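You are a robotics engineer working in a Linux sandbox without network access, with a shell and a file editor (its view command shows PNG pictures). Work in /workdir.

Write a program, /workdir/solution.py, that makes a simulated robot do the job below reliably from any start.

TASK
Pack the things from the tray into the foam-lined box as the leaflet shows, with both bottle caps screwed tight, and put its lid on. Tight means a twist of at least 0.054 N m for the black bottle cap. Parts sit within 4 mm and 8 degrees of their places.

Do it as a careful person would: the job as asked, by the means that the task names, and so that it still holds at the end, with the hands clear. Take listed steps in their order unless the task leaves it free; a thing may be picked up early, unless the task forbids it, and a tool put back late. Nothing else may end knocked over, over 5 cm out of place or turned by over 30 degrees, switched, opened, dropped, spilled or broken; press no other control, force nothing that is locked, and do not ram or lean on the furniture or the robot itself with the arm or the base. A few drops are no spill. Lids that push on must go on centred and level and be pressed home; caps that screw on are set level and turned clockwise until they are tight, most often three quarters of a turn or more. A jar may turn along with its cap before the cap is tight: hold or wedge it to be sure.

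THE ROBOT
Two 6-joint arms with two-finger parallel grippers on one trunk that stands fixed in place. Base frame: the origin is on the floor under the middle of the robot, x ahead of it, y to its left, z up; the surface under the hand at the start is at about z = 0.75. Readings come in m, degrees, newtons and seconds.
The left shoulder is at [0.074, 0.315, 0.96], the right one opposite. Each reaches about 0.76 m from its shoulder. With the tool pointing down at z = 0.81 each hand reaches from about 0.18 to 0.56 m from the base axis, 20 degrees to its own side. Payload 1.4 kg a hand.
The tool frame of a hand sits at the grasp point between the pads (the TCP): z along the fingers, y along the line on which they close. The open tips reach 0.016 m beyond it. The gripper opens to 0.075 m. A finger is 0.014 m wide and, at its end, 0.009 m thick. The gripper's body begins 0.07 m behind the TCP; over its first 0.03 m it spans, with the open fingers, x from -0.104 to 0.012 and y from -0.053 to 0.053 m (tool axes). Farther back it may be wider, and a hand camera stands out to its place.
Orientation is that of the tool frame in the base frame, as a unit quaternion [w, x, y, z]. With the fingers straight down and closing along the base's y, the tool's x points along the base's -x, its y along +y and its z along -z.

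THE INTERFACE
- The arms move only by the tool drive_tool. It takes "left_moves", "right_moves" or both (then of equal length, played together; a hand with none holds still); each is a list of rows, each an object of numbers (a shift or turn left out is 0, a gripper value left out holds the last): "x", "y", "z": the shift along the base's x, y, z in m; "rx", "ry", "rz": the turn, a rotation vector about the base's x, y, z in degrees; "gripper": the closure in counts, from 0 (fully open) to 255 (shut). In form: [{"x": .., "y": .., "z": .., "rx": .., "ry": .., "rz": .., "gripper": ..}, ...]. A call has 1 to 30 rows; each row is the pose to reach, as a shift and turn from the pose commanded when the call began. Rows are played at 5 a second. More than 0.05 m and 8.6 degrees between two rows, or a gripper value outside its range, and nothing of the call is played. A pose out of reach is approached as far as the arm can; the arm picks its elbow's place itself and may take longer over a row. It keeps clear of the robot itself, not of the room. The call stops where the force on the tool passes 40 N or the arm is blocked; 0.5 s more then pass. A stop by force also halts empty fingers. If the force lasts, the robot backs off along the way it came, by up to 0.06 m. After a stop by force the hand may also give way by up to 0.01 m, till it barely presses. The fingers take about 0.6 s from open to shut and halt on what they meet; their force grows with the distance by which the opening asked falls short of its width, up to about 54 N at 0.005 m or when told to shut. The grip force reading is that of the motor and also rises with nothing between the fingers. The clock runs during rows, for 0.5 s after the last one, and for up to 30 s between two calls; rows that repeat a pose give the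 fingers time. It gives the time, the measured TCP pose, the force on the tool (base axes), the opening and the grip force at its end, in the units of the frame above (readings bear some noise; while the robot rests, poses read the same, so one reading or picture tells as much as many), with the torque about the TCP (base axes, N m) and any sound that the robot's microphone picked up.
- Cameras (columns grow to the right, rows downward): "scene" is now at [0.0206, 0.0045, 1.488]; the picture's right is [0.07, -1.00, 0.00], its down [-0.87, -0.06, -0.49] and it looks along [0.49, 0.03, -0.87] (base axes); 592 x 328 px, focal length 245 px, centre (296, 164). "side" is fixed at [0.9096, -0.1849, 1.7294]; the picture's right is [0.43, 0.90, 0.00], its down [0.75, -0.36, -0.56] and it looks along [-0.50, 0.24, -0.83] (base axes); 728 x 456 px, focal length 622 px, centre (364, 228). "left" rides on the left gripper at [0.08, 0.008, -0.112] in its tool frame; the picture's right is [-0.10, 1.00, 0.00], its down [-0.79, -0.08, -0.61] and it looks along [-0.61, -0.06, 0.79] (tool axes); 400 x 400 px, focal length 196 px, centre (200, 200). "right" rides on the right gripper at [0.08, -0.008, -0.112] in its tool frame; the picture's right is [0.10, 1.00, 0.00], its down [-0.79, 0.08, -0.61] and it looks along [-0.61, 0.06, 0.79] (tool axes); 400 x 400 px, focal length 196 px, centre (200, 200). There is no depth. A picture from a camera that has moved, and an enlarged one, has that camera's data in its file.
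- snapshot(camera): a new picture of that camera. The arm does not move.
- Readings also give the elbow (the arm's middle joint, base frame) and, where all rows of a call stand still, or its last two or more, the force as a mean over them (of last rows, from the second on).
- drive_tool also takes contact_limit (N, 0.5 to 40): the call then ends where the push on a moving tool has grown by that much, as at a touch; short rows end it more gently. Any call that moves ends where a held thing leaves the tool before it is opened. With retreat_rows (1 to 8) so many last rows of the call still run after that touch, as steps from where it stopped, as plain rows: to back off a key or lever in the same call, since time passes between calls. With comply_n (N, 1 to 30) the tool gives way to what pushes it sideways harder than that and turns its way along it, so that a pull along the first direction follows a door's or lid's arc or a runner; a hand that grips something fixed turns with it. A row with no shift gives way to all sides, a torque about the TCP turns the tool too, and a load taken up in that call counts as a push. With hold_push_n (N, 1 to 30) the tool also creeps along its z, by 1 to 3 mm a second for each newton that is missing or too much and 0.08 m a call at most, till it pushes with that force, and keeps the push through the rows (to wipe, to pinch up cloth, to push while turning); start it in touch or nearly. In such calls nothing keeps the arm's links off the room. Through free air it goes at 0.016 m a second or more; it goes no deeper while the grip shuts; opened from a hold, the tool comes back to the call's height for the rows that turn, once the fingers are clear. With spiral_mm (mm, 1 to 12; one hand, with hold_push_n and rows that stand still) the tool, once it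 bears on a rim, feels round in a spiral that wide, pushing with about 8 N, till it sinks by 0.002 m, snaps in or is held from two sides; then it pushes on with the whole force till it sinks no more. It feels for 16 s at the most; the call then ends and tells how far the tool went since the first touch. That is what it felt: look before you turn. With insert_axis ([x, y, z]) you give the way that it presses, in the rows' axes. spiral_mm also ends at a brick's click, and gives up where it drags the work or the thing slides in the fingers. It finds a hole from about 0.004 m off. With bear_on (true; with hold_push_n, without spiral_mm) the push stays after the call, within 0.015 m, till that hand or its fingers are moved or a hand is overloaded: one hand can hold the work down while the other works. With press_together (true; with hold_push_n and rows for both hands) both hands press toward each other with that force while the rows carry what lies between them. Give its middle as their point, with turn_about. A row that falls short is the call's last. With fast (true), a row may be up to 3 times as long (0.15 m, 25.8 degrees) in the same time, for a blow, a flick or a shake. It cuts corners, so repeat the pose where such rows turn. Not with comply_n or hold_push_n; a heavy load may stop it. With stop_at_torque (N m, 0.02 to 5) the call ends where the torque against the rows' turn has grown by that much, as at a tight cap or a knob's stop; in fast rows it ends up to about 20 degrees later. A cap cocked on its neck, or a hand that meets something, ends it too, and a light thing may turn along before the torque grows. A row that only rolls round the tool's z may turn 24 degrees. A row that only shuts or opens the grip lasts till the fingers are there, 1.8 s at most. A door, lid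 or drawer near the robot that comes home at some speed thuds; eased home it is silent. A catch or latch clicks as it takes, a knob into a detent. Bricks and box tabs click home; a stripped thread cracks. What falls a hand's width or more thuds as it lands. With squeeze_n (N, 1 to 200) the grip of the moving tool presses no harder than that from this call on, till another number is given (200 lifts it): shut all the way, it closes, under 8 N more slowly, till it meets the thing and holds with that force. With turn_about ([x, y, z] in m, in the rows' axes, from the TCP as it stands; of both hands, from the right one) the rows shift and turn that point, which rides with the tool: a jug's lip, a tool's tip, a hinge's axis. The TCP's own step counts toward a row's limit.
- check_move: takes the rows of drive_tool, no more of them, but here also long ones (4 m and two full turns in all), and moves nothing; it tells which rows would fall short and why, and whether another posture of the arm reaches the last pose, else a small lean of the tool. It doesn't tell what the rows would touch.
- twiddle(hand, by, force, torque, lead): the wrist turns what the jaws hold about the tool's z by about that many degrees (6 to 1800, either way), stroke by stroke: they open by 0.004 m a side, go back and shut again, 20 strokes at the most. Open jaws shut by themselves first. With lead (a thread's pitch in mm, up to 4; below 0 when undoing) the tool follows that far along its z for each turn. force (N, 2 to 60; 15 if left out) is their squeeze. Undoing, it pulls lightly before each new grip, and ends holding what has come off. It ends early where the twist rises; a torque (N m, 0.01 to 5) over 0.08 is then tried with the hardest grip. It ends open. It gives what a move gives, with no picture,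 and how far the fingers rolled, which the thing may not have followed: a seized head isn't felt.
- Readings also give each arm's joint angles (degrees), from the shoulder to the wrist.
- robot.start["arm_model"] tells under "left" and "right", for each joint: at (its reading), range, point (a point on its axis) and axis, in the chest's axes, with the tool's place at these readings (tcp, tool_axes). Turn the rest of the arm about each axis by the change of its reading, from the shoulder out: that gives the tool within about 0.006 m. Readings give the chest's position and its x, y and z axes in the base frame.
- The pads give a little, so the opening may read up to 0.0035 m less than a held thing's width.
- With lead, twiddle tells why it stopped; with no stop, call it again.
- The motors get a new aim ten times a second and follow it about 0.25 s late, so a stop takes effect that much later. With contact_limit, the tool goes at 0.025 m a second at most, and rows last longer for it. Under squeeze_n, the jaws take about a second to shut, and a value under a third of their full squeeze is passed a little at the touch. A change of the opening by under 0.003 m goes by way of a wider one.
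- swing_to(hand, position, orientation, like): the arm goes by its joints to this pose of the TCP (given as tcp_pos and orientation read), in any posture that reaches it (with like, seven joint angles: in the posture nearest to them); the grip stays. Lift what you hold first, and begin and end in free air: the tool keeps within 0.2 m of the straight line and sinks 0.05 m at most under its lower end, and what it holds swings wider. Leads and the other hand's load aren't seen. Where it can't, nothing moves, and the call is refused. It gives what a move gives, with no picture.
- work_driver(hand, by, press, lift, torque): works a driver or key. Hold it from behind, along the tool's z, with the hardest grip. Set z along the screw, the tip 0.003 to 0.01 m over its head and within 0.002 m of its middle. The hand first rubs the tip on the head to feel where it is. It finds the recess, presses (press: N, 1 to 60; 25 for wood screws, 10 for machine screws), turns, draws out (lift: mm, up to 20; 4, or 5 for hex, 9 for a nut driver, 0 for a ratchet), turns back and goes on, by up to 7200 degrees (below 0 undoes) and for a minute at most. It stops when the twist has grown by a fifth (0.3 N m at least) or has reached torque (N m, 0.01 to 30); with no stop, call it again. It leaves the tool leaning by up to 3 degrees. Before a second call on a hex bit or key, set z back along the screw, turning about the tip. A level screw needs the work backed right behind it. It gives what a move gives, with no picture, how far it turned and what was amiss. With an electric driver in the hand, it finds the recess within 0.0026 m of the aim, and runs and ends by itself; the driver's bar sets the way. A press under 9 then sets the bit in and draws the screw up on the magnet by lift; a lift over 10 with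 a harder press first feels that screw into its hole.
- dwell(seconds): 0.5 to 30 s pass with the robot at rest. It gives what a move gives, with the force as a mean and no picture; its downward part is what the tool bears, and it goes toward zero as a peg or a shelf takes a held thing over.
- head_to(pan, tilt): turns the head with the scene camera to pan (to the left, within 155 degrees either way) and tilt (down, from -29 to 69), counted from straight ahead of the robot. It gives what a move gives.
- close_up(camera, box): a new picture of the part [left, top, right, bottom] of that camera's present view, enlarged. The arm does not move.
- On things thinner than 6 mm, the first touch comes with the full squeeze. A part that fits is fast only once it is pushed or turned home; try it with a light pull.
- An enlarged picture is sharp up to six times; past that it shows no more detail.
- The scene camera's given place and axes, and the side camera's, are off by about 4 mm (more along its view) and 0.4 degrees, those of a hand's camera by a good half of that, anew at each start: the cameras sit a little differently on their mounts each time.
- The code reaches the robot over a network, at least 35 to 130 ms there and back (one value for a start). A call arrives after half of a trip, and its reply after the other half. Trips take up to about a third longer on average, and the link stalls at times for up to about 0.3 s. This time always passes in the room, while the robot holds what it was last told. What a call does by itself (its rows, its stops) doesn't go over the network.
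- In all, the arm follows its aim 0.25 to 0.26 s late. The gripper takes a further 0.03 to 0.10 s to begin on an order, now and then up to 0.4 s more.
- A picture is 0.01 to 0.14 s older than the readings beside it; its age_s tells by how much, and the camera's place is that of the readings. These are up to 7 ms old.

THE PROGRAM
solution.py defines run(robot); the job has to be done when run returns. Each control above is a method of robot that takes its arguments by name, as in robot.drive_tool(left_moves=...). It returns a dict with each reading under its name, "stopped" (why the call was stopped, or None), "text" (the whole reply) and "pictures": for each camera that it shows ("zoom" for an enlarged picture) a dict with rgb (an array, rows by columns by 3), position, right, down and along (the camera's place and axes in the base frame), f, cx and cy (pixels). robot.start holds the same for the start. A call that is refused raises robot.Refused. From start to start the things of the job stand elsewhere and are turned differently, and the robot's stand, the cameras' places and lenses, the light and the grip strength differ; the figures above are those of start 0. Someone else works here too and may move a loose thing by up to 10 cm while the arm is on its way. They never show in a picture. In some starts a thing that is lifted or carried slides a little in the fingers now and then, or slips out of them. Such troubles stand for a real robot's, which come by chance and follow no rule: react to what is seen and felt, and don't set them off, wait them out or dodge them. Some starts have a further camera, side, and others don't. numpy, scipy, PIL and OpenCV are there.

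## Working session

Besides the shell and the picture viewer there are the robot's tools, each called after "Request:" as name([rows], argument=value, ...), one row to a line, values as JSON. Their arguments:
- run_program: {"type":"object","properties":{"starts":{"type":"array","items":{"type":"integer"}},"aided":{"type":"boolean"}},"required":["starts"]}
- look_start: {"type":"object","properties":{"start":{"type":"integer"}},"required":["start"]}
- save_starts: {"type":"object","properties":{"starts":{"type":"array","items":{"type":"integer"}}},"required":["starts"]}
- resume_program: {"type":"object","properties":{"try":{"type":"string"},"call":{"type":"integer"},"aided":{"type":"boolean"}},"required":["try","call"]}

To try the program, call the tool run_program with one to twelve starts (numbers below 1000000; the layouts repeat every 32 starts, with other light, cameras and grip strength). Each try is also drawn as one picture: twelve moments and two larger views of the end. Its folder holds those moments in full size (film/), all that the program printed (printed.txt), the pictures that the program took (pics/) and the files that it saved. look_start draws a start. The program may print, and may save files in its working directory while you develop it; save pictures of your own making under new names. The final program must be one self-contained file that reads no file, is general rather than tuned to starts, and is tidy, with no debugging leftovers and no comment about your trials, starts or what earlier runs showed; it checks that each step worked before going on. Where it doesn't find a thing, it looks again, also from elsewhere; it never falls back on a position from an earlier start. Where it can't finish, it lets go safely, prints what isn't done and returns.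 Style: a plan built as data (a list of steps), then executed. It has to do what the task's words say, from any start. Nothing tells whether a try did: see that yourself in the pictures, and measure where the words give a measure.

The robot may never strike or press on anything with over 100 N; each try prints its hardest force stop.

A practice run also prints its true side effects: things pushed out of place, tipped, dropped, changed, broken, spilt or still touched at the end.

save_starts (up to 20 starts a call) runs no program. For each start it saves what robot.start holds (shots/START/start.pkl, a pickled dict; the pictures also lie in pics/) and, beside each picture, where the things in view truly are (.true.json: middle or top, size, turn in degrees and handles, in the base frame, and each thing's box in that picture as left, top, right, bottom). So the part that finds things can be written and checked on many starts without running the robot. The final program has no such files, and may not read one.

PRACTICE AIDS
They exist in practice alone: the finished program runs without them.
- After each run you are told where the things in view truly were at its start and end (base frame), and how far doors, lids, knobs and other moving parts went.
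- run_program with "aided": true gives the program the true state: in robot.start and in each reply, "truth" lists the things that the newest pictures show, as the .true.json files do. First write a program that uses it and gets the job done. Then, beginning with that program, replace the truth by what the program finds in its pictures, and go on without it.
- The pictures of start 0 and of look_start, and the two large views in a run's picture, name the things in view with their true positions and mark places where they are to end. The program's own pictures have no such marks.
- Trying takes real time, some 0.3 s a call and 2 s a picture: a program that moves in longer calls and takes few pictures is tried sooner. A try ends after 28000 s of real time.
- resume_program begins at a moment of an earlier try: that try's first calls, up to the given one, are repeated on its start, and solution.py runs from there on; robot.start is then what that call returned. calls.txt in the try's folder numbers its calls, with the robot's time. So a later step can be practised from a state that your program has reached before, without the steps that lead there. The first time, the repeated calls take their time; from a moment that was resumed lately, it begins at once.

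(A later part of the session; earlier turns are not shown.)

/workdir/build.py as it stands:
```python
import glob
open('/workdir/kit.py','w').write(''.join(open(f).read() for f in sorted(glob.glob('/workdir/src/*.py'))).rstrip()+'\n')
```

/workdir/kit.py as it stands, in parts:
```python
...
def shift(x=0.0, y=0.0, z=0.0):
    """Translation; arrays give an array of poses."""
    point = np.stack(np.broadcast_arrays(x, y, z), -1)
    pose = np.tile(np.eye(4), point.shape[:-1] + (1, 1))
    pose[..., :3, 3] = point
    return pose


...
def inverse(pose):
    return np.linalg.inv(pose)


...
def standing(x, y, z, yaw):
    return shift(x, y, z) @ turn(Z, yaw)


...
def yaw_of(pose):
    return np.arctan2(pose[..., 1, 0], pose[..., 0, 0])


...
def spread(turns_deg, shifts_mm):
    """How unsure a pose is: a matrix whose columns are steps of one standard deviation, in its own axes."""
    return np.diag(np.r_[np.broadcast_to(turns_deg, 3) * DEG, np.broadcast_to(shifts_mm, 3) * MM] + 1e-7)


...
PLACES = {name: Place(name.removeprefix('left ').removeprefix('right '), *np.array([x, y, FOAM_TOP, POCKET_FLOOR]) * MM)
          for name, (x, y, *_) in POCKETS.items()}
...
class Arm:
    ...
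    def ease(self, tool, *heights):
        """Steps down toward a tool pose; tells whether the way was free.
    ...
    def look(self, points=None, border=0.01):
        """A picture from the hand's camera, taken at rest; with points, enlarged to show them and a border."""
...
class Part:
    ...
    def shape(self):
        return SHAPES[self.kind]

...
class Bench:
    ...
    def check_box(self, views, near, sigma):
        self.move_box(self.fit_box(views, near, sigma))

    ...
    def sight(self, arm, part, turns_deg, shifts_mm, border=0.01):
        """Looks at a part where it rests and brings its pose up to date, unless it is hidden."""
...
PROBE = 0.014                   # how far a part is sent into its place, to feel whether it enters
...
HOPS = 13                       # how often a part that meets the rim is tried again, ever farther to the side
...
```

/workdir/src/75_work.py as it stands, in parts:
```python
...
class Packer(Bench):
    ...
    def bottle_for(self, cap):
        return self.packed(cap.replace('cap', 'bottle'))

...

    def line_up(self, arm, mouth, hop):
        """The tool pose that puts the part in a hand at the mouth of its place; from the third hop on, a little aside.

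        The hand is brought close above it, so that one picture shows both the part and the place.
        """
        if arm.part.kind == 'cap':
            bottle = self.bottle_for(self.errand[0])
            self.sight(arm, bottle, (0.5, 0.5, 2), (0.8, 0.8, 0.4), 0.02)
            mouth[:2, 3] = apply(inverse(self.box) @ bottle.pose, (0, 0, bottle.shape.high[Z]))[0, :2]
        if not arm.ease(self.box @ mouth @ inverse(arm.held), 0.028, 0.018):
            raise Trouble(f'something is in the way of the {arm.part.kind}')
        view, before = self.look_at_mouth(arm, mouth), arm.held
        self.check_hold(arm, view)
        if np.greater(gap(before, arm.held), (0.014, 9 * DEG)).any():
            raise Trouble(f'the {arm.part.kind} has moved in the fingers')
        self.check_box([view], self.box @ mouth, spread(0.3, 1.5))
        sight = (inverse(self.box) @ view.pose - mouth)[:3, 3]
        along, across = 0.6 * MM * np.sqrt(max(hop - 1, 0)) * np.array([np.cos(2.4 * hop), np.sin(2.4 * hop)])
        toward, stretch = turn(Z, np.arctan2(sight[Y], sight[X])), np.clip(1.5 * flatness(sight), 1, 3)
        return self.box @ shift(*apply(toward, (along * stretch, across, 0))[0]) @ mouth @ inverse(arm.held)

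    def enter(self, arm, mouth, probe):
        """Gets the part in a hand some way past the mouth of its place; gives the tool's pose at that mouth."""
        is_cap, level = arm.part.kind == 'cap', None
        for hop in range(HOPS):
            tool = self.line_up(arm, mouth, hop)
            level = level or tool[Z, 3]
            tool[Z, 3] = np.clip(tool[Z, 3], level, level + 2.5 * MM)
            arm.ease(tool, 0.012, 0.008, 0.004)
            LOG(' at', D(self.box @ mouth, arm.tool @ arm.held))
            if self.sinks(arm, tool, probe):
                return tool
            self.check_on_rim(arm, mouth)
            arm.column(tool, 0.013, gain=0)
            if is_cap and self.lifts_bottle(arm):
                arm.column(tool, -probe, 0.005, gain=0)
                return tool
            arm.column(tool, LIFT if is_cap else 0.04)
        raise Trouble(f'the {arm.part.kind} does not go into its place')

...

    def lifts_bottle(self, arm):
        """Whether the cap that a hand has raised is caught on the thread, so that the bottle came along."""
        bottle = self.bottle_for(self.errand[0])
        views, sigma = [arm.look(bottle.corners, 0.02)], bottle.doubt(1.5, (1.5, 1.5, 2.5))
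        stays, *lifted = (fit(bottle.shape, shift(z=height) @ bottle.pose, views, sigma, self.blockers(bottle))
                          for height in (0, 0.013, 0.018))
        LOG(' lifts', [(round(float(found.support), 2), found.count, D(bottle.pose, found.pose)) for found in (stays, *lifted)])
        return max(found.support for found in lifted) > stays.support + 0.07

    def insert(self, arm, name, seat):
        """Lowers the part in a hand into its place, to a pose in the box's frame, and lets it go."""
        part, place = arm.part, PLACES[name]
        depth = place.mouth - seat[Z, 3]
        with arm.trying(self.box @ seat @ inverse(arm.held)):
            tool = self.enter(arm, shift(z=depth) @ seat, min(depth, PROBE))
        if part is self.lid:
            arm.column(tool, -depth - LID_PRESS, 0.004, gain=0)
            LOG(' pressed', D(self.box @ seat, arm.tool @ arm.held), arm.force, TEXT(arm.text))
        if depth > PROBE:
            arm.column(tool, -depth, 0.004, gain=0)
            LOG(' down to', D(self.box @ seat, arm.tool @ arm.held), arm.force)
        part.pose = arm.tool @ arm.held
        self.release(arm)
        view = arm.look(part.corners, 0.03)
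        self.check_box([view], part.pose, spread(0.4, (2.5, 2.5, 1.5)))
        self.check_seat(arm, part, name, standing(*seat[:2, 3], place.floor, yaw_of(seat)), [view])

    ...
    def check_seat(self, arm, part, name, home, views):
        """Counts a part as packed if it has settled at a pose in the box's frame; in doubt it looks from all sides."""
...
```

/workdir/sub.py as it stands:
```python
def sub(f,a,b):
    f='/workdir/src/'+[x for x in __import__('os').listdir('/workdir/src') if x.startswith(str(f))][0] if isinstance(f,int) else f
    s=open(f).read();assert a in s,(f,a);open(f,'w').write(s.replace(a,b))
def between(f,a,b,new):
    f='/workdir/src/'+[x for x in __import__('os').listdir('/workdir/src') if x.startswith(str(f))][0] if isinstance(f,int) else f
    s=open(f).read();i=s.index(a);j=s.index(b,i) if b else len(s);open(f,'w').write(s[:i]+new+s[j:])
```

```bash
cd /workdir && python - <<'EOF'
from sub import *
between(75,'    def line_up(self, arm, mouth, hop):','        if not arm.ease(self.box @ mouth','''    def centred(self, pose, name):
        """A pose at a place, in the box's frame; for a cap, moved over the neck of its bottle."""
        if PLACES[name].kind != 'cap':
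            return pose
        bottle = self.bottle_for(name)
        neck = inverse(self.box) @ bottle.pose @ shift(z=bottle.shape.high[Z])
        return shift(*(neck - pose)[:2, 3]) @ pose

    def line_up(self, arm, mouth, hop):
        """The tool pose that puts the part in a hand at the mouth of its place; from the third hop on, a little aside.

        The hand is brought close above it, so that one picture shows both the part and the place.
        """
''')
between(75,'    def enter(self, arm, mouth, probe):','            tool = self.line_up','''    def enter(self, arm, name, mouth, probe):
        """Gets the part in a hand some way past the mouth of its place; gives the tool's pose at that mouth."""
        bottle, level = self.bottle_for(name) if arm.part.kind == 'cap' else None, None
        for hop in range(HOPS):
            if bottle:
                self.check_box([arm.look(bottle.corners, 0.07)], bottle.pose, spread(0.3, 1.5))
                self.sight(arm, bottle, (0.5, 0.5, 2), (1, 1, 0.4), 0.02)
                mouth = self.centred(mouth, name)
''')
sub(75,"if is_cap and self.lifts_bottle(arm):","if bottle and self.comes_along(arm, bottle):")
sub(75,"LIFT if is_cap else 0.04","LIFT if bottle else 0.04")
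sub(75,'''    def lifts_bottle(self, arm):
        """Whether the cap that a hand has raised is caught on the thread, so that the bottle came along."""
        bottle = self.bottle_for(self.errand[0])
''','''    def comes_along(self, arm, bottle):
        """Whether the cap that a hand has raised a little is on the thread after all, and has lifted its bottle."""
''')
sub(75,"tool = self.enter(arm, shift(z=depth) @ seat, min(depth, PROBE))","tool = self.enter(arm, name, shift(z=depth) @ seat, min(depth, PROBE))")
sub(75,"self.check_seat(arm, part, name, standing(*seat[:2, 3], place.floor, yaw_of(seat)), [view])","self.check_seat(arm, part, name, self.centred(standing(*seat[:2, 3], place.floor, yaw_of(seat)), name), [view])")
EOF
python build.py && python final.py; for s in 210 215; do grep -n -B14 -A14 "not found" runs/037_start$s/log.txt | cut -c1-200; done
```

```text
never used: []
undefined: []
2318 lines; over 120: 0
43-[95 257s 115c] seek heater False 0.77 [0.512 0.26  0.755] 1.0
44-[102 303s 116c] confirm heater [(0.74, 298), (0.7, 99), (0.79, 150)] [0.511 0.26  0.755]
45-[102 303s 143c] seek white tube False 0.69 [0.596 0.401 0.763] -0.0
46-[109 347s 144c] confirm white tube [(0.47, 66), (0.13, 62), (0.33, 89)] [0.601 0.395 0.763]
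47-[109 347s 166c] seek white tube False 0.67 [0.591 0.399 0.768] -0.0
48-[116 386s 167c] confirm white tube [(0.46, 85), (0.31, 92), (0.43, 97)] [0.597 0.398 0.768]
49-[137 435s 172c] seek white tube True 0.78 [0.367 0.141 0.754] 1.0
50-[137 435s 191c] seek white tube False 0.78 [0.367 0.141 0.754] 1.0
51-[144 474s 192c] confirm white tube [(0.49, 169), (0.51, 163), (0.47, 155)] [0.367 0.142 0.754]
52-[144 474s 213c] seek white tube False 0.65 [ 0.384 -0.162  0.789] -0.0
53-[151 513s 214c] confirm white tube [(0.32, 134), (0.28, 122), (0.29, 111)] [ 0.383 -0.166  0.79 ]
54-[173 566s 228c] seek white tube True 0.5 [ 0.528 -0.32   0.75 ] 1.0
55-[173 566s 259c] seek white tube False 0.53 [ 0.527 -0.269  0.761] -0.0
56-[173 566s 286c] seek white tube False 0.53 [ 0.527 -0.269  0.761] -0.0
57:[173 566s 286c] TROUBLE find the parts Trouble('not found: white tube') survey:1633<attempt:2312
58-[173 566s 286c] == find the parts 2
59-[180 610s 290c] spot 0.88 1568 [ 0.387 -0.063  0.75 ] -94.0501219572287
60-[180 610s 290c] follow [0.4 0.1 0.3 | 0.0 0.0 0.0]
61-[187 631s 293c] spot 0.91 679 [ 0.365 -0.408  0.749] -77.19956411682003
62-[213 693s 295c] tray 0.76 856 [0.9 0.4 0.1 | 0.1 -0.0 0.0]
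63-[213 693s 307c] seek white tube True 0.73 [0.367 0.141 0.754] 1.0
64-[213 693s 341c] seek white tube False 0.73 [0.367 0.141 0.754] 1.0
65-[220 740s 343c] confirm white tube [(0.52, 181), (0.52, 163), (0.46, 157)] [0.367 0.142 0.755]
66-[246 801s 346c] tray 0.8 799 [0.5 5.5 -2.6 | 0.0 0.0 0.1]
67-[246 801s 347c] saved 3
68-[246 801s 347c] == pack the bottles 1
69-[248 807s 347c]  print teal bottle 0.66 [1.223 0.   ]
70-[250 811s 347c]  print teal bottle 0.68 [ 1.223 -1.717]
71-[250 811s 350c] teal bottle teal bottle left final cost 2.9 slant 0 tilt 0 [ 0.  0. 46.] [0. 1. 0.]
33-[83 185s 93c] seek heater False 0.71 [0.522 0.263 0.755] 1.0
34-[90 231s 94c] confirm heater [(0.78, 147), (0.79, 140), (0.79, 138)] [0.523 0.258 0.754]
35-[90 231s 125c] seek white tube False 0.68 [0.284 0.113 0.764] -0.0
36-[97 279s 126c] confirm white tube [(0.37, 108), (0.3, 111), (0.36, 109)] [0.286 0.109 0.765]
37-[97 279s 156c] seek white tube False 0.69 [0.605 0.266 0.765] -0.0
38-[104 324s 157c] confirm white tube [(0.28, 95), (0.51, 107), (0.54, 87)] [0.606 0.264 0.765]
39-[125 372s 170c] seek white tube True 0.6 [ 0.371 -0.1    0.78 ] 1.0
40-[125 372s 199c] seek white tube False 0.64 [0.274 0.128 0.768] -0.0
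41-[132 418s 199c] confirm white tube [(0.39, 104), (0.41, 106), (0.22, 88)] [0.278 0.132 0.767]
42-[132 418s 221c] seek white tube False 0.62 [ 0.372 -0.15   0.791] -0.0
43-[139 457s 222c] confirm white tube [(0.31, 131), (0.35, 112), (0.32, 112)] [ 0.374 -0.142  0.791]
44-[160 510s 232c] seek white tube True 0.49 [ 0.508 -0.199  0.75 ] 1.0
45-[160 510s 260c] seek white tube False 0.58 [ 0.46 -0.22  0.79] -0.0
46-[160 510s 289c] seek white tube False 0.58 [ 0.46 -0.22  0.79] -0.0
47:[160 510s 289c] TROUBLE find the parts Trouble('not found: white tube') survey:1633<attempt:2312
48-[160 510s 289c] == find the parts 2
49-[167 556s 292c] spot 0.84 1514 [ 0.359 -0.059  0.751] -83.16492621795196
50-[167 556s 292c] follow [-0.1 0.3 0.7 | 0.0 0.0 -0.1]
51-[175 578s 296c] spot 0.84 662 [ 0.364 -0.381  0.751] -84.81980976979605
52-[202 649s 298c] tray 0.82 702 [-1.2 -0.7 1.9 | -0.0 0.0 0.1]
53-[202 649s 303c] seek white tube True 0.95 [0.589 0.28  0.754] 1.0
54-[228 716s 306c] tray 0.82 734 [1.4 6.4 -1.3 | 0.1 0.0 -0.1]
55-[228 716s 308c] saved 3
56-[228 716s 308c] == pack the bottles 1
57-[230 723s 308c]  print teal bottle 0.67 [ 0.    -0.094]
58-[232 728s 308c]  print teal bottle 0.56 [ 1.582 -0.094]
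59-[235 735s 309c]  print teal bottle 0.57 [ 1.582 -1.796]
60-[235 735s 311c] teal bottle teal bottle left final cost 2.4 slant 0 tilt -0 [ 0.  0. 46.] [1. 0. 0.]
61-[237 741s 311c]  sight 0.73 187 [0.2 0.3 -0.5 | -0.1 -0.1 4.1]
```

```bash
cd /workdir && cat sf.py | head -30; ls runs/037_start210/pics | sed -n '1,400p' | tr '\n' ' ' | cut -c1-1500; grep -n "white tube" runs/037_start210/log.txt | tail -12 | cut -c1-160; L=$(grep -n "white tube white tube" runs/037_start210/log.txt | head -1 | cut -d: -f1); sed -n "$L,+22p" runs/037_start210/log.txt | cut -c1-170
```

```text
"""sf.py run n0 n1 [size]: the program's pictures with their fits drawn in"""
from dev import *
run=sys.argv[1];run=[d for d in sorted(os.listdir('runs')) if d.startswith(run)][0]
ns=set()
for a in sys.argv[2].split(','):
    a=list(map(int,a.split('-')));ns|=set(range(a[0],a[-1]+1))
size=int(sys.argv[3]) if len(sys.argv)>3 else 400
F=loadall(f'runs/{run}/fits.pkl');ims=[];lab=[];B=box_shape()
for v in views(run,ns=ns):
    k=size/v.rgb.shape[1];im=cv2.resize(v.rgb,(size,size),interpolation=cv2.INTER_AREA if k<1 else cv2.INTER_CUBIC)
    for n,kind,pose in F:
        if n==v.n:
            sh=B if kind=='box' else SHAPES[kind];p,a,w=visible_edges(sh,pose,v)
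            for u in (v.project(apply(pose,p)) if len(p) else []):
                x,y=((u+.5)*k).astype(int);im[y:y+1+(size>450),x:x+1+(size>450)]=(0,255,255) if kind=='box' else (255,255,0)
    ims.append(im);lab.append(f'{v.n} {v.tag}')
mont(ims,min(len(ims),1600//size),'v/a.png',lab)
000_left.json 000_left.png 000_right.json 000_right.png 000_scene.json 000_scene.png 000_side.json 000_side.png 004_scene.json 004_scene.png 005_side.json 005_side.png 008_right.json 008_right.png 010_right.json 010_right.png 013_right.json 013_right.png 015_right.json 015_right.png 018_right.json 018_right.png 020_right.json 020_right.png 023_right.json 023_right.png 025_right.json 025_right.png 028_right.json 028_right.png 030_right.json 030_right.png 033_scene.json 033_scene.png 036_left.json 036_left.png 038_left.json 038_left.png 041_left.json 041_left.png 043_left.json 043_left.png 046_left.json 046_left.png 048_left.json 048_left.png 051_left.json 051_left.png 053_left.json 053_left.png 056_left.json 056_left.png 059_left.json 059_left.png 062_scene.json 062_scene.png 064_right.json 064_right.png 067_right.json 067_right.png 071_right.json 071_right.png 075_left.json 075_left.png 078_left.json 078_left.png 080_left.json 080_left.png 083_left.json 083_left.png 085_left.json 085_left.png 088_left.json 088_left.png 090_left.json 090_left.png 094_left.json 094_left.png 096_left.json 096_left.png 099_left.json 099_left.png 1003_zoom.json 1003_zoom.png 1012_zoom.json 1012_zoom.png 101_left.json 101_left.png 103_left.json 103_left.png 106_zoom.json 106_zoom.png 108_zoom.json 108_zoom.png 112_zoom.json 112_zoom.png 115_zoom.json 115_zoom.png 117_zoom.json 117_zoom.png 120_zoom.json 120_zoom.png 123_zoom.json 123_zoom.png 125_zoom.json 125_zoom.png 128_zoom.json 128_zoom.png 13
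52:[144 474s 213c] seek white tube False 0.65 [ 0.384 -0.162  0.789] -0.0
53:[151 513s 214c] confirm white tube [(0.32, 134), (0.28, 122), (0.29, 111)] [ 0.383 -0.166  0.79 ]
54:[173 566s 228c] seek white tube True 0.5 [ 0.528 -0.32   0.75 ] 1.0
55:[173 566s 259c] seek white tube False 0.53 [ 0.527 -0.269  0.761] -0.0
56:[173 566s 286c] seek white tube False 0.53 [ 0.527 -0.269  0.761] -0.0
57:[173 566s 286c] TROUBLE find the parts Trouble('not found: white tube') survey:1633<attempt:2312
63:[213 693s 307c] seek white tube True 0.73 [0.367 0.141 0.754] 1.0
64:[213 693s 341c] seek white tube False 0.73 [0.367 0.141 0.754] 1.0
65:[220 740s 343c] confirm white tube [(0.52, 181), (0.52, 163), (0.46, 157)] [0.367 0.142 0.755]
375:[776 1652s 478c] white tube white tube left final cost 3.4 slant 14 tilt 0 [10.236  0.    58.557] [ 0. -1.  0.]
392:[802 1687s 480c]  seated white tube 0.7 0.74 76 [0.2 0.4 -0.5 | -0.6 0.2 0.5] [0.3 1.0 6.0 | 0.3 5.2 0.8]
489:[929 1891s 503c]  inspect white tube 0.82 269 [0.2 1.0 0.1 | 0.2 0.0 0.4]
[776 1652s 478c] white tube white tube left final cost 3.4 slant 14 tilt 0 [10.236  0.    58.557] [ 0. -1.  0.]
[778 1658s 478c]  sight 0.63 118 [-0.2 0.1 0.0 | 0.1 0.0 -1.2]
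[779 1658s 478c]  around box 0.81 335
[782 1661s 478c]  sight 0.6 116 [-0.6 -0.1 0.3 | 0.1 -0.0 0.4]
[783 1662s 478c]  down [-0.8 -0.4 -0.8 | 0.2 -0.1 -0.2] [0.1 0.4 0. ]
[784 1662s 478c]  last sight 0.63 120 [-0.1 -0.1 0.1 | -0.0 -0.0 -0.0]
[785 1664s 478c]  grip 0.0117 0.018000000000000002 [1.3 -0.0 2.1 | 0.0 0.0 -0.0] [-1.   0.4 -0.7]
[788 1667s 478c]  hold 0.64 0.74 88 [0.0 -0.3 0.1 | 0.2 -0.0 -0.1] [0.1 -0.3 1.8 | -0.5 2.7 -0.2] 1
[788 1667s 478c]  opening 0.0117
[790 1672s 479c]  hold 0.75 0.75 74 [0.3 -0.8 -0.1 | -0.6 -0.2 -0.1] [0.1 -0.7 -0.6 | -0.5 -0.6 -0.2] 1
[790 1672s 479c]  box 0.84 421 [-1.6 0.2 1.7 | -0.4 0.4 -0.2]
[793 1675s 480c]  hold 0.74 0.76 88 [0.1 -0.5 -0.2 | 0.1 -0.1 0.3] [-0.3 -0.5 -0.9 | -0.0 -0.3 0.5] 1
[793 1675s 480c]  box 0.91 127 [1.4 -0.7 0.2 | -0.0 -0.1 0.2]
[796 1680s 480c]  at [0.1 0.1 3.8 | 0.2 -0.2 -0.0]
[797 1682s 480c]  in [0.1 0.4 -13.8 | 0.1 0.1 -0.1] [-0.2  0.9  0.5]
[798 1683s 480c]  down to [0.6 0.8 1.6 | 0.1 0.1 -0.1] [-0.6  0.8  2.2]
[802 1687s 480c]  box 0.9 128 [-0.3 0.7 -0.6 | 0.0 -0.1 -0.0]
[802 1687s 480c]  seated white tube 0.7 0.74 76 [0.2 0.4 -0.5 | -0.6 0.2 0.5] [0.3 1.0 6.0 | 0.3 5.2 0.8]
[802 1687s 480c] saved 10
[802 1687s 480c] == pack the cartons 1
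[804 1692s 481c]  print thread 0.64 [ 0.    -1.205]
[806 1696s 481c]  print thread 0.89 [ 0.891 -1.205]
[809 1703s 481c]  print thread 0.81 [ 2.157 -1.205]
```

```bash
cd /workdir && cat src/40_see.py src/62_find.py
```

```text
# ---------------------------------------------------------------- pictures and model fitting

def camera_pose(picture):
    pose = shift(*picture['position'])
    pose[:3, :3] = Rotation.from_matrix(np.c_[picture['right'], picture['down'], picture['along']]).as_matrix()
    return pose


class View:
    """A picture with its camera's pose, and what of the robot stands in its way."""

    def __init__(self, picture, pose=None, blockers=()):
        self.rgb = np.asarray(picture['rgb'], np.uint8)
        self.focal = float(picture['f'])
        self.centre = np.array([picture['cx'], picture['cy']], float) - 0.5
        self.pose = camera_pose(picture) if pose is None else pose
        self.blockers = list(blockers)
        self.contrast = 8 * np.log(cv2.GaussianBlur(self.rgb.astype(np.float32), (0, 0), 0.6) + 50)

    def project(self, points):
        local = apply(inverse(self.pose), points)
        return local[..., :2] / np.maximum(local[..., 2:], 1e-3) * self.focal + self.centre

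    def sees(self, points, blockers=(), margin=1 * MM):
        """Which points lie in the picture and are not behind a (pose, solids) blocker."""
        pixels = self.project(points)
        seen = (pixels > 3).all(1) & (pixels < np.array(self.rgb.shape[1::-1]) - 4).all(1)
        for pose, solids in [*self.blockers, *blockers]:
            if seen.any():
                local = apply(inverse(pose), np.vstack([points[seen], self.pose[:3, 3]]))
                seen[seen] = ~hidden(local[:-1], local[-1], solids, margin)
        return seen

    def edge_peaks(self, pixels, normals, reach):
        """Offsets and strengths of the edges that cross short lines through the pixels."""
        offsets = np.arange(-reach - 1, reach + 1.01, 0.5)
        lines = pixels[:, None] + offsets[:, None] * normals[:, None]
        sideways = (normals[:, ::-1] * [1, -1])[:, None] * (1.0 if self.focal < 500 else 2.0)
        profile = sum(sample(self.contrast, lines + k * sideways, cv2.INTER_CUBIC) for k in (-1, 0, 1)) / 3
        slope = np.linalg.norm(profile[:, 2:] - profile[:, :-2], axis=2)
        before, here, after = slope[:, :-2], slope[:, 1:-1], slope[:, 2:]
        place = offsets[2:-2] + 0.25 * (before - after) / np.minimum(before - 2 * here + after, -1e-6)
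        peak = (here > before) & (here >= after)
        return np.where(peak, place, 0), np.where(peak, here ** 2 / (here ** 2 + 0.15), 0)


def sample(image, pixels, how=cv2.INTER_LINEAR):
    pixels = np.clip(pixels, -10, 30000).astype(np.float32)
    return cv2.remap(image, pixels[..., 0], pixels[..., 1], how, borderMode=cv2.BORDER_REPLICATE)


def hidden(points, eye, solids, margin):
    sight = unit(points - eye)
    result = np.zeros(len(points), bool)
    for solid in solids:
        offset = solid.middle - eye
        near = offset @ offset - (sight @ offset) ** 2 < (solid.reach + abs(margin)) ** 2
        if near.any():
            result[near] |= solid.hides(points[near], eye, margin)
    return result


def visible_edges(shape, pose, view, blockers=()):
    """The edge points of a shape that a view shows, with their directions (both in its frame) and worth."""
    eye = (inverse(pose) @ view.pose)[:3, 3]
    points, index, rim = shape.contour(eye)
    index = index[view.sees(apply(pose, points[index]), blockers)]
    index = index[~hidden(points[index], eye, shape.solids, -0.3 * MM)]
    sharp = rim[index] | (shape.radius[index, 0] < 1 * MM)
    return points[index], shape.along[index], np.where(sharp, 1.0, 0.3)


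def edge_geometry(points, along, pose, view):
    """Pixels and picture normals of edge points, and how a small step of the pose moves them along those."""
    relative = inverse(view.pose) @ pose
    local, direction = apply(relative, points), along @ relative[:3, :3].T
    flat = local[:, :2] / local[:, 2:]
    normals = unit(direction[:, :2] - flat * direction[:, 2:])[:, ::-1] * [-1, 1]
    by_shift = view.focal / local[:, 2:] * np.c_[normals, -(normals * flat).sum(1)] @ relative[:3, :3]
    return flat * view.focal + view.centre, normals, np.c_[np.cross(points, by_shift), by_shift]


@dataclass
class Fit:
    pose: np.ndarray
    support: float      # the share of the edge points in view that lie on an edge of the picture
    count: int          # how many edge points were in view
    information: np.ndarray

    @property
    def merit(self):
        """The support, counted for less where little was in view."""
        return self.support * self.count / (self.count + 20)


def pixels_per_metre(shape, pose, view):
    return view.focal / np.linalg.norm(apply(pose, shape.middle)[0] - view.pose[:3, 3])


def refine(shape, start, views, sigma, slack, blockers=(), expected=None, grain=0.1 * MM):
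    """Moves a shape onto the nearest edges in the views, sought within some slack at first and a grain at last.

    The pose is held to the expected one (the start, if none is given) by the standard deviations sigma.
    """
    pose, expected = start, start if expected is None else expected
    scales = [pixels_per_metre(shape, start, view) for view in views]
    edges = [visible_edges(shape, pose, view, blockers) for view in views]
    if not any(len(worth) for _, _, worth in edges):
        return Fit(start, 0.0, 0, np.zeros((6, 6)))
    finest, prior = max(grain, 0.6 / max(scales)), inverse(sigma @ sigma.T)
    for width in [*np.geomspace(max(slack, finest), finest, 2 + int(2.5 * np.log(max(slack / finest, 1)))), finest]:
        rows = [match_edges(*edge, pose, view, max(width * scale, 0.6))
                for edge, view, scale in zip(edges, views, scales) if len(edge[0])]
        slopes, offsets, strengths, worth = (np.concatenate(column) for column in zip(*rows))
        strain, change = to_step(inverse(expected) @ pose), np.zeros(6)
        for _ in range(3):
            weights = worth * strengths / (1 + (offsets - slopes @ change) ** 2) ** 2 / 4
            information = slopes.T * weights @ slopes
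            change = np.linalg.solve(information + prior, slopes.T * weights @ offsets - prior @ strain)
        pose = pose @ to_pose(change)
    support = np.average(strengths * np.exp(-(offsets - slopes @ change) ** 2 / 8), weights=worth)
    return Fit(pose, support, len(worth), information)


def match_edges(points, along, worth, pose, view, width):
    """For each edge point the likeliest edge within about width pixels, in units of that width."""
    pixels, normals, slopes = edge_geometry(points, along, pose, view)
    offsets, strengths = view.edge_peaks(pixels, normals, int(2 * width + 1.5))
    best = np.arange(len(pixels)), (strengths * np.exp(-offsets ** 2 / (2 * (width + 0.5) ** 2))).argmax(1)
    return slopes / width, offsets[best] / width, strengths[best], worth


def fit(shape, expected, views, sigma, blockers=(), grain=0.1 * MM, tries=3):
    """The pose that suits the views best, of those that lie within a few sigma of the expected one."""
    bins, rows = 49, []
    for view in views:
        points, along, worth = visible_edges(shape, expected, view, blockers)
        if len(points):
            pick = slice(None, None, 1 + len(points) * len(views) // 300)
            pixels, normals, slopes = edge_geometry(points[pick], along[pick], expected, view)
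            reach = int(np.clip(3 * np.linalg.norm(slopes @ sigma, axis=1).max(), 6, 120))
            offsets, strengths = view.edge_peaks(pixels, normals, reach)
            cell, profiles = 2 * reach / (bins - 1), np.zeros((len(pixels), bins), np.float32)
            cells = np.rint(offsets.clip(-reach, reach) / cell).astype(int) + bins // 2
            np.maximum.at(profiles, (np.arange(len(pixels))[:, None], cells), strengths * worth[pick, None])
            rows.append((slopes @ sigma / cell, profiles))
    if not rows:
        return Fit(expected, 0.0, 0, np.zeros((6, 6)))
    slopes, profiles = (np.concatenate(column) for column in zip(*rows))
    random = np.random.default_rng(0)
    steps = 1.2 * random.standard_normal((1500, 6))
    for blur, jitter in ((1.6, 0.3), (1.0, 0.15), (0.6, 0.0)):
        bumps = np.max([np.roll(profiles, k, 1) * np.exp(-k * k / (2 * blur ** 2)) for k in range(-3, 4)], 0)
        bumps = bumps - 0.5 * bumps.mean(1, keepdims=True)
        index = np.rint(steps @ slopes.T).astype(int).clip(-(bins // 2), bins // 2) + bins // 2
        score = bumps[np.arange(len(bumps)), index].mean(1) - 0.004 * (steps ** 2).sum(1)
        steps = steps[np.argsort(-score)[:100]]
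        steps = np.repeat(steps, 10, 0) + jitter * random.standard_normal((1000, 6)) if jitter else steps
    found = []
    while len(steps) and len(found) < tries:
        slack = np.linalg.norm(np.r_[[np.linalg.norm(shape.size) / 2] * 3, 1, 1, 1] * sigma.T) / 8
        start = expected @ to_pose(sigma @ steps[0])
        found.append(refine(shape, start, views, sigma, slack, blockers, expected, grain))
        steps = steps[np.sqrt((((steps - steps[0]) @ slopes.T) ** 2).mean(1)) > 1.2]
    strains = [np.linalg.solve(sigma, to_step(inverse(expected) @ one.pose)) for one in found]
    return found[np.argmax([one.support - 0.004 * strain @ strain for one, strain in zip(found, strains)])]


def edge_maps(image, blur):
    """How clearly each pixel lies on an edge, for eight directions of the edge's normal."""
    dx, dy = cv2.Sobel(image, -1, 1, 0) / 8, cv2.Sobel(image, -1, 0, 1) / 8
    xx, xy, yy = (cv2.transform(product, np.ones((1, 3))) for product in (dx * dx, dx * dy, dy * dy))
    angles = np.arange(8) * np.pi / 8
    slopes = [np.sqrt(abs(c * c * xx + 2 * c * s * xy + s * s * yy)) for c, s in zip(np.cos(angles), np.sin(angles))]
    clear = [np.maximum(slopes[k] - slopes[k - 4], 0) for k in range(8)]
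    return np.array([cv2.GaussianBlur((edge / (edge + 0.4)).astype(np.float32), (0, 0), blur) for edge in clear])


def direction_bins(normals):
    return np.round(np.arctan2(normals[:, 1], normals[:, 0]) / np.pi * 8).astype(int) % 8


def correlate(maps, layers, cells, reach):
    """Mean of the maps under a pattern of cells, for each shift of the pattern within reach (in x and y)."""
    (nx, ny), total = reach, 0
    for layer, (x, y) in zip(layers, np.round(cells).astype(int)):
        total = total + maps[layer][y - ny:y + ny + 1, x - nx:x + nx + 1]
    return total / len(layers)


def peaks(scores, count, apart):
    """Indices of the highest local maxima."""
    tops = np.argwhere(scores >= maximum_filter(scores, apart, mode='nearest'))
    return tops[np.argsort(-scores[tuple(tops.T)], kind='stable')[:count]]


def sweep(shape, view, middle, reach, yaws, cell, count):
    """The likeliest poses of an upright shape within reach of a point, judged by its upper edges."""
    upper = np.maximum(shape.first[:, 2], shape.second[:, 2]) > 0.99
    points, along = shape.points[upper], shape.along[upper]
    heights, layer = np.unique(points[:, 2].round(3), return_inverse=True)
    reach = (np.array(reach) / cell).astype(int)
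    half = reach + int(np.linalg.norm(points[:, :2], axis=1).max() / cell) + 2
    xs, ys = np.meshgrid(*(middle[i] + np.arange(-half[i], half[i] + 1) * cell for i in (X, Y)))
    planes = [view.project(np.dstack([xs, ys, np.full_like(xs, middle[Z] + height)])) for height in heights]
    maps = np.concatenate([edge_maps(sample(view.contrast, plane), 1.0) for plane in planes])
    scores = []
    for yaw in yaws:
        normals = apply(turn(Z, yaw + np.pi / 2), along)
        cells = apply(turn(Z, yaw), points)[:, :2] / cell + half
        scores.append(correlate(maps, layer * 8 + direction_bins(normals), cells, reach))
    return [standing(middle[X] + (i - reach[X]) * cell, middle[Y] + (j - reach[Y]) * cell, middle[Z], yaws[k])
            for k, j, i in peaks(np.array(scores), count, 5)]


def align(shape, pose, view, reach, blockers=()):
    """Fits a shape in a view whose camera may point well off: by reach pixels, and rolled."""
    maps = np.pad(edge_maps(view.contrast, 1.2), ((0, 0), (reach, reach), (reach, reach)))
    guesses = []
    for roll, closer in itertools.product((-7, -3.5, 0, 3.5, 7), (-10, 0, 10)):
        relative = shift(z=closer * MM) @ turn(Z, roll * DEG) @ inverse(view.pose) @ pose
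        points, along, _ = visible_edges(shape, view.pose @ relative, view, blockers)
        if len(points) < 20:
            continue
        pixels, normals, _ = edge_geometry(points[::2], along[::2], view.pose @ relative, view)
        scores = correlate(maps, direction_bins(normals), pixels + reach, (reach, reach))
        moved = np.array(np.unravel_index(scores.argmax(), scores.shape))[::-1] - reach
        before, after = (unit(np.r_[(pixels.mean(0) + d - view.centre) / view.focal, 1]) for d in (0, moved))
        guesses.append((scores.max(), view.pose @ to_pose(np.r_[np.cross(before, after), 0, 0, 0]) @ relative))
    guesses.sort(key=lambda guess: -guess[0])
    fits = [refine(shape, guess, [view], spread(10, 40), 5 * MM, blockers) for _, guess in guesses[:3]]
    return max(fits, key=lambda found: found.support, default=Fit(pose, 0.0, 0, np.zeros((6, 6))))


# ---------------------------------------------------------------- finding parts

# Brightness, red over green and yellow over blue, as logarithms against the tray's grey; then the brightness's spread.
PAINTS = {
    'teal': (-0.45, -0.65, -0.3, 0.4), 'brown': (-0.8, 0.33, 0.3, 0.3), 'blue': (-0.25, -0.33, -0.72, 0.45),
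    'pink': (0, 0.34, 0.14, 0.45), 'orange': (-0.25, 0.47, 0.95, 0.4), 'red': (-0.5, 0.78, 0.45, 0.35),
    'green': (-0.25, -0.22, 0.3, 0.35), 'yellow': (0, 0.12, 0.88, 0.45), 'purple': (-0.1, 0.21, -0.25, 0.45),
    'beige': (-0.05, 0.17, 0.38, 0.45), 'black': (-1, 0, 0, 0.3), 'white': (0.5, 0, 0.04, 0.2),
    'tray': (0, 0, 0, 0.2), 'table': (-0.27, 0.21, 0.73, 0.25)}
COLOURS = {
    'battery': ['blue'], 'teal bottle': ['teal'], 'red reel': ['red'], 'cotton buds': ['purple'], 'soap': ['pink'],
    'charger': ['orange'], 'green tube': ['green'], 'plasters': ['yellow'], 'thread': ['beige'],
    'brown bottle': ['brown'], 'adaptor': ['black'], 'heater': ['white'], 'white reel': ['patterned'],
    'white tube': ['patterned'], 'cap': ['black']}
OPPONENTS = np.array([[1, 1, 1], [3, -3, 0], [1.5, 1.5, -3]]) / 3
SEARCH_CELL = 4 * MM
SLICES = np.array([10, 30, 45, 62]) * MM   # heights over the ground at which colours are sought


def tones(view):
    return cv2.transform(np.log(cv2.GaussianBlur(view.rgb.astype(np.float32), (0, 0), 0.8) + 8), OPPONENTS)


def tone_of(views, points, paint):
    """How grey shows in the views, judged by a surface of a known paint."""
    points = points.reshape(-1, 3)
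    seen = np.concatenate([sample(tones(view), view.project(points)[None])[0][view.sees(points)] for view in views])
    return np.median(seen, 0) - PAINTS[paint][:3]


def paint_maps(view, grey):
    """For each paint, how likely each pixel is to show it."""
    image, maps = tones(view) - np.float32(grey), {}
    for name, (*tone, scatter) in PAINTS.items():
        sigma = np.r_[scatter, 0.04 + 0.17 * np.abs(tone[1:]) + 0.04 * np.hypot(*tone[1:])]
        strain = cv2.transform(np.square((image - np.float32(tone)) / np.float32(sigma)), np.ones((1, 3)))
        maps[name] = (1 + strain / 8) ** -6
    total = sum(maps.values()) + 0.01
    maps = {name: likelihood / total for name, likelihood in maps.items()}
    detail = cv2.GaussianBlur(abs(image[..., 0] - cv2.GaussianBlur(image[..., 0], (0, 0), 1.5)), (0, 0), 3)
    maps['patterned'] = (maps['black'] + maps['tray'] + maps['white']) * detail ** 2 / (detail ** 2 + 0.025 ** 2)
    return maps


def print_shown(size, pose, view, blockers):
    """How clearly a view shows print high on a body's front; negative if that is blank, and zero if it is hidden."""
    width, depth, height = size
    face, details = pose @ shift(y=-depth / 2) @ turn(X, np.pi / 2), []
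    facing = unit((inverse(face) @ view.pose)[:3, 3])[Z]
    for bottom in (height - 0.02, 0.005):
        band = grid(face, (-0.33 * width, 0.33 * width), (bottom, bottom + 0.015), 0.3 * MM)
        if facing < 0.2 or not view.sees(band.reshape(-1, 3), blockers, -1 * MM).all():
            return 0
        image = sample(view.contrast.mean(2), view.project(band))
        details.append(abs(image - cv2.GaussianBlur(image, (0, 0), 5)).mean())
    return np.log(details[0] / details[1]) - 0.85


class Search:
    """Seeks parts in a set of views, over a grid of points on which they may rest."""

    def __init__(self, views, grey, ground):
        self.views, self.ground = views, ground
        self.edges = [edge_maps(view.contrast, 1.2) for view in views]
        self.paints = [paint_maps(view, grey) for view in views]
        self.slices = [ground.reshape(-1, 3) + [0, 0, height] for height in SLICES]
        self.open = [[view.sees(points) / self.distance(view, points) ** 2 for view in views] for points in self.slices]
        self.known, self.room = [], np.ones(ground.shape[:2])
        solid = cv2.GaussianBlur(np.maximum(self.votes(['table'], 0), ground[..., Z] > TABLE_Z + 1 * MM), (0, 0), 2)
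        self.solid = np.minimum(maximum_filter(solid, 17) / 0.4, 1)

    @staticmethod
    def distance(view, points):
        return np.linalg.norm(points - view.pose[:3, 3], axis=-1)

    def exclude(self, pose, solids):
        """Takes a known thing, and what it hides, out of the search."""
        self.known.append((pose, solids))
        for points, weights in zip(self.slices, self.open):
            local = apply(inverse(pose), points)
            for view, weight in zip(self.views, weights):
                weight[hidden(local, apply(inverse(pose), view.pose[:3, 3])[0], solids, 2 * MM)] = 0
        for solid in solids:
            outside = abs(apply(inverse(pose), self.ground + [0, 0, SLICES[0]]) - solid.middle) - solid.half
            self.room = np.minimum(self.room, np.linalg.norm(np.maximum(outside, 0), axis=2))

    def colour(self, paints, i, points):
        pixels = self.views[i].project(points)
        return sum(sample(self.paints[i][paint], pixels) for paint in paints)

    def votes(self, paints, layer):
        """For each ground point, how far the views agree on these paints in one of the slices."""
        points = self.slices[layer].reshape(self.ground.shape)
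        weights = np.reshape(self.open[layer], (-1, *self.room.shape))
        return sum(weight * self.colour(paints, i, points) for i, weight in enumerate(weights)) / (weights.sum(0) + 15)

    def spots(self, kind, height):
        """The ground points over which the kind's colours stand out up to some height, best first."""
        blur = np.linalg.norm(SHAPES[kind].size[:2]) / SEARCH_CELL / 6
        votes = np.mean([self.votes(COLOURS[kind], layer) for layer in np.flatnonzero(SLICES < height)], 0)
        votes = cv2.GaussianBlur(votes, (0, 0), blur) - cv2.GaussianBlur(votes, (0, 0), 5 + 2 * blur)
        return [self.ground[j, i] for j, i in peaks(votes * self.solid * np.minimum(self.room / 0.022, 1), 10, 7)]

    def scan(self, kind, spot, posture, turns):
        """The likeliest poses of a part near a spot, in one posture."""
        shape = SHAPES[kind]
        reach = 3 + int(np.linalg.norm(shape.size) / 0.022)
        steps = np.arange(-reach, reach + 1) * 3 * MM
        offsets = np.array([(x, y, 0) for x in steps for y in steps])[:, None]
        yaws = np.linspace(0, turns * np.pi, 1 + int(turns * (6 + np.linalg.norm(shape.size) / 0.009)), endpoint=False)
        poses, scores = shift(*spot) @ turn(Z, yaws) @ posture, np.zeros((len(yaws), len(offsets)))
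        for i in self.nearest(spot, 5):
            view = self.views[i]
            for k, pose in enumerate(poses):
                edges = visible_edges(shape, pose, view)
                points, along, worth = (column[::1 + len(edges[0]) // 50] for column in edges)
                if len(points) > 5:
                    layers = direction_bins(edge_geometry(points, along, pose, view)[1])
                    x, y = view.project(apply(pose, points) + offsets).round().astype(int).clip(0, len(view.rgb) - 1).T
                    scores[k] += worth @ self.edges[i][layers[:, None], y, x] / (worth.sum() + 5)
                    inner = apply(pose, 0.7 * points[::3] + 0.3 * shape.middle)
                    scores[k] += 0.15 * self.colour(COLOURS[kind], i, inner + offsets).mean(1)
        best = peaks(scores.reshape(-1, len(steps), len(steps)), 2, 3)
        return [shift(steps[a], steps[b]) @ poses[k] for k, a, b in best]

    def nearest(self, spot, count):
        """The views that show the most around a spot."""
        points = spot + np.array([(x, y, z) for x in (-0.01, 0.01) for y in (-0.01, 0.01) for z in (0.015, 0.045)])
        worth = np.array([view.sees(points, self.known).sum() / self.distance(view, spot) for view in self.views])
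        return [i for i in np.argsort(-worth)[:count] if worth[i] > 0]

    def judge(self, kind, pose, tilt):
        """Fits a part near a pose and gives a mark for its edges and colours."""
        shape, chosen = SHAPES[kind], self.nearest(pose[:3, 3], 7)
        sigma = lever(inverse(pose) @ shift(*pose[:3, 3])) @ spread((tilt, tilt, 6), (4, 4, 0.7 + tilt / 3))
        found = refine(shape, pose, [self.views[i] for i in chosen], sigma, 3 * MM, self.known)
        inner, colours = apply(found.pose, 0.7 * shape.points[::5] + 0.3 * shape.middle), [np.zeros(5)]
        for i in chosen:
            colours.append(self.colour(COLOURS[kind], i, inner[None])[0][self.views[i].sees(inner, self.known)])
        overlap = -clearance(shape.solids, found.pose, self.known, 0.001)[0]
        return (found.support * found.count / (found.count + 15) + 0.3 * np.concatenate(colours).mean()
                - (overlap > 0.004)), found.pose

    def best(self, kind, lying, phantoms):
        """The mark and the pose of the likeliest part of a kind, other than the phantoms."""
        shape, found = SHAPES[kind], []
        turns = 0 if kind == 'cap' and not lying else 1 + lying

        def around(spot, stances):
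            for stance in stances:
                for guess in self.scan(kind, spot, stance, turns):
                    mark, pose = self.judge(kind, guess, 3 if lying else 0.1)
                    false = any(other.kind == kind and gap(other.pose, pose)[0] < 0.008 for other in phantoms)
                    found.append((mark - false, pose, spot[Z], stance))
            return max(found, key=lambda one: one[0])

        for count, spot in enumerate(self.spots(kind, 0.02 if lying else shape.size[Z])):
            mark, pose, level, stance = around(spot, postures(shape)[1:] if lying else [np.eye(4)])
            if mark > 0.8 - 0.01 * count:
                break
        return around(np.r_[apply(pose, shape.middle)[0, :2], level], [stance])[:2]
```

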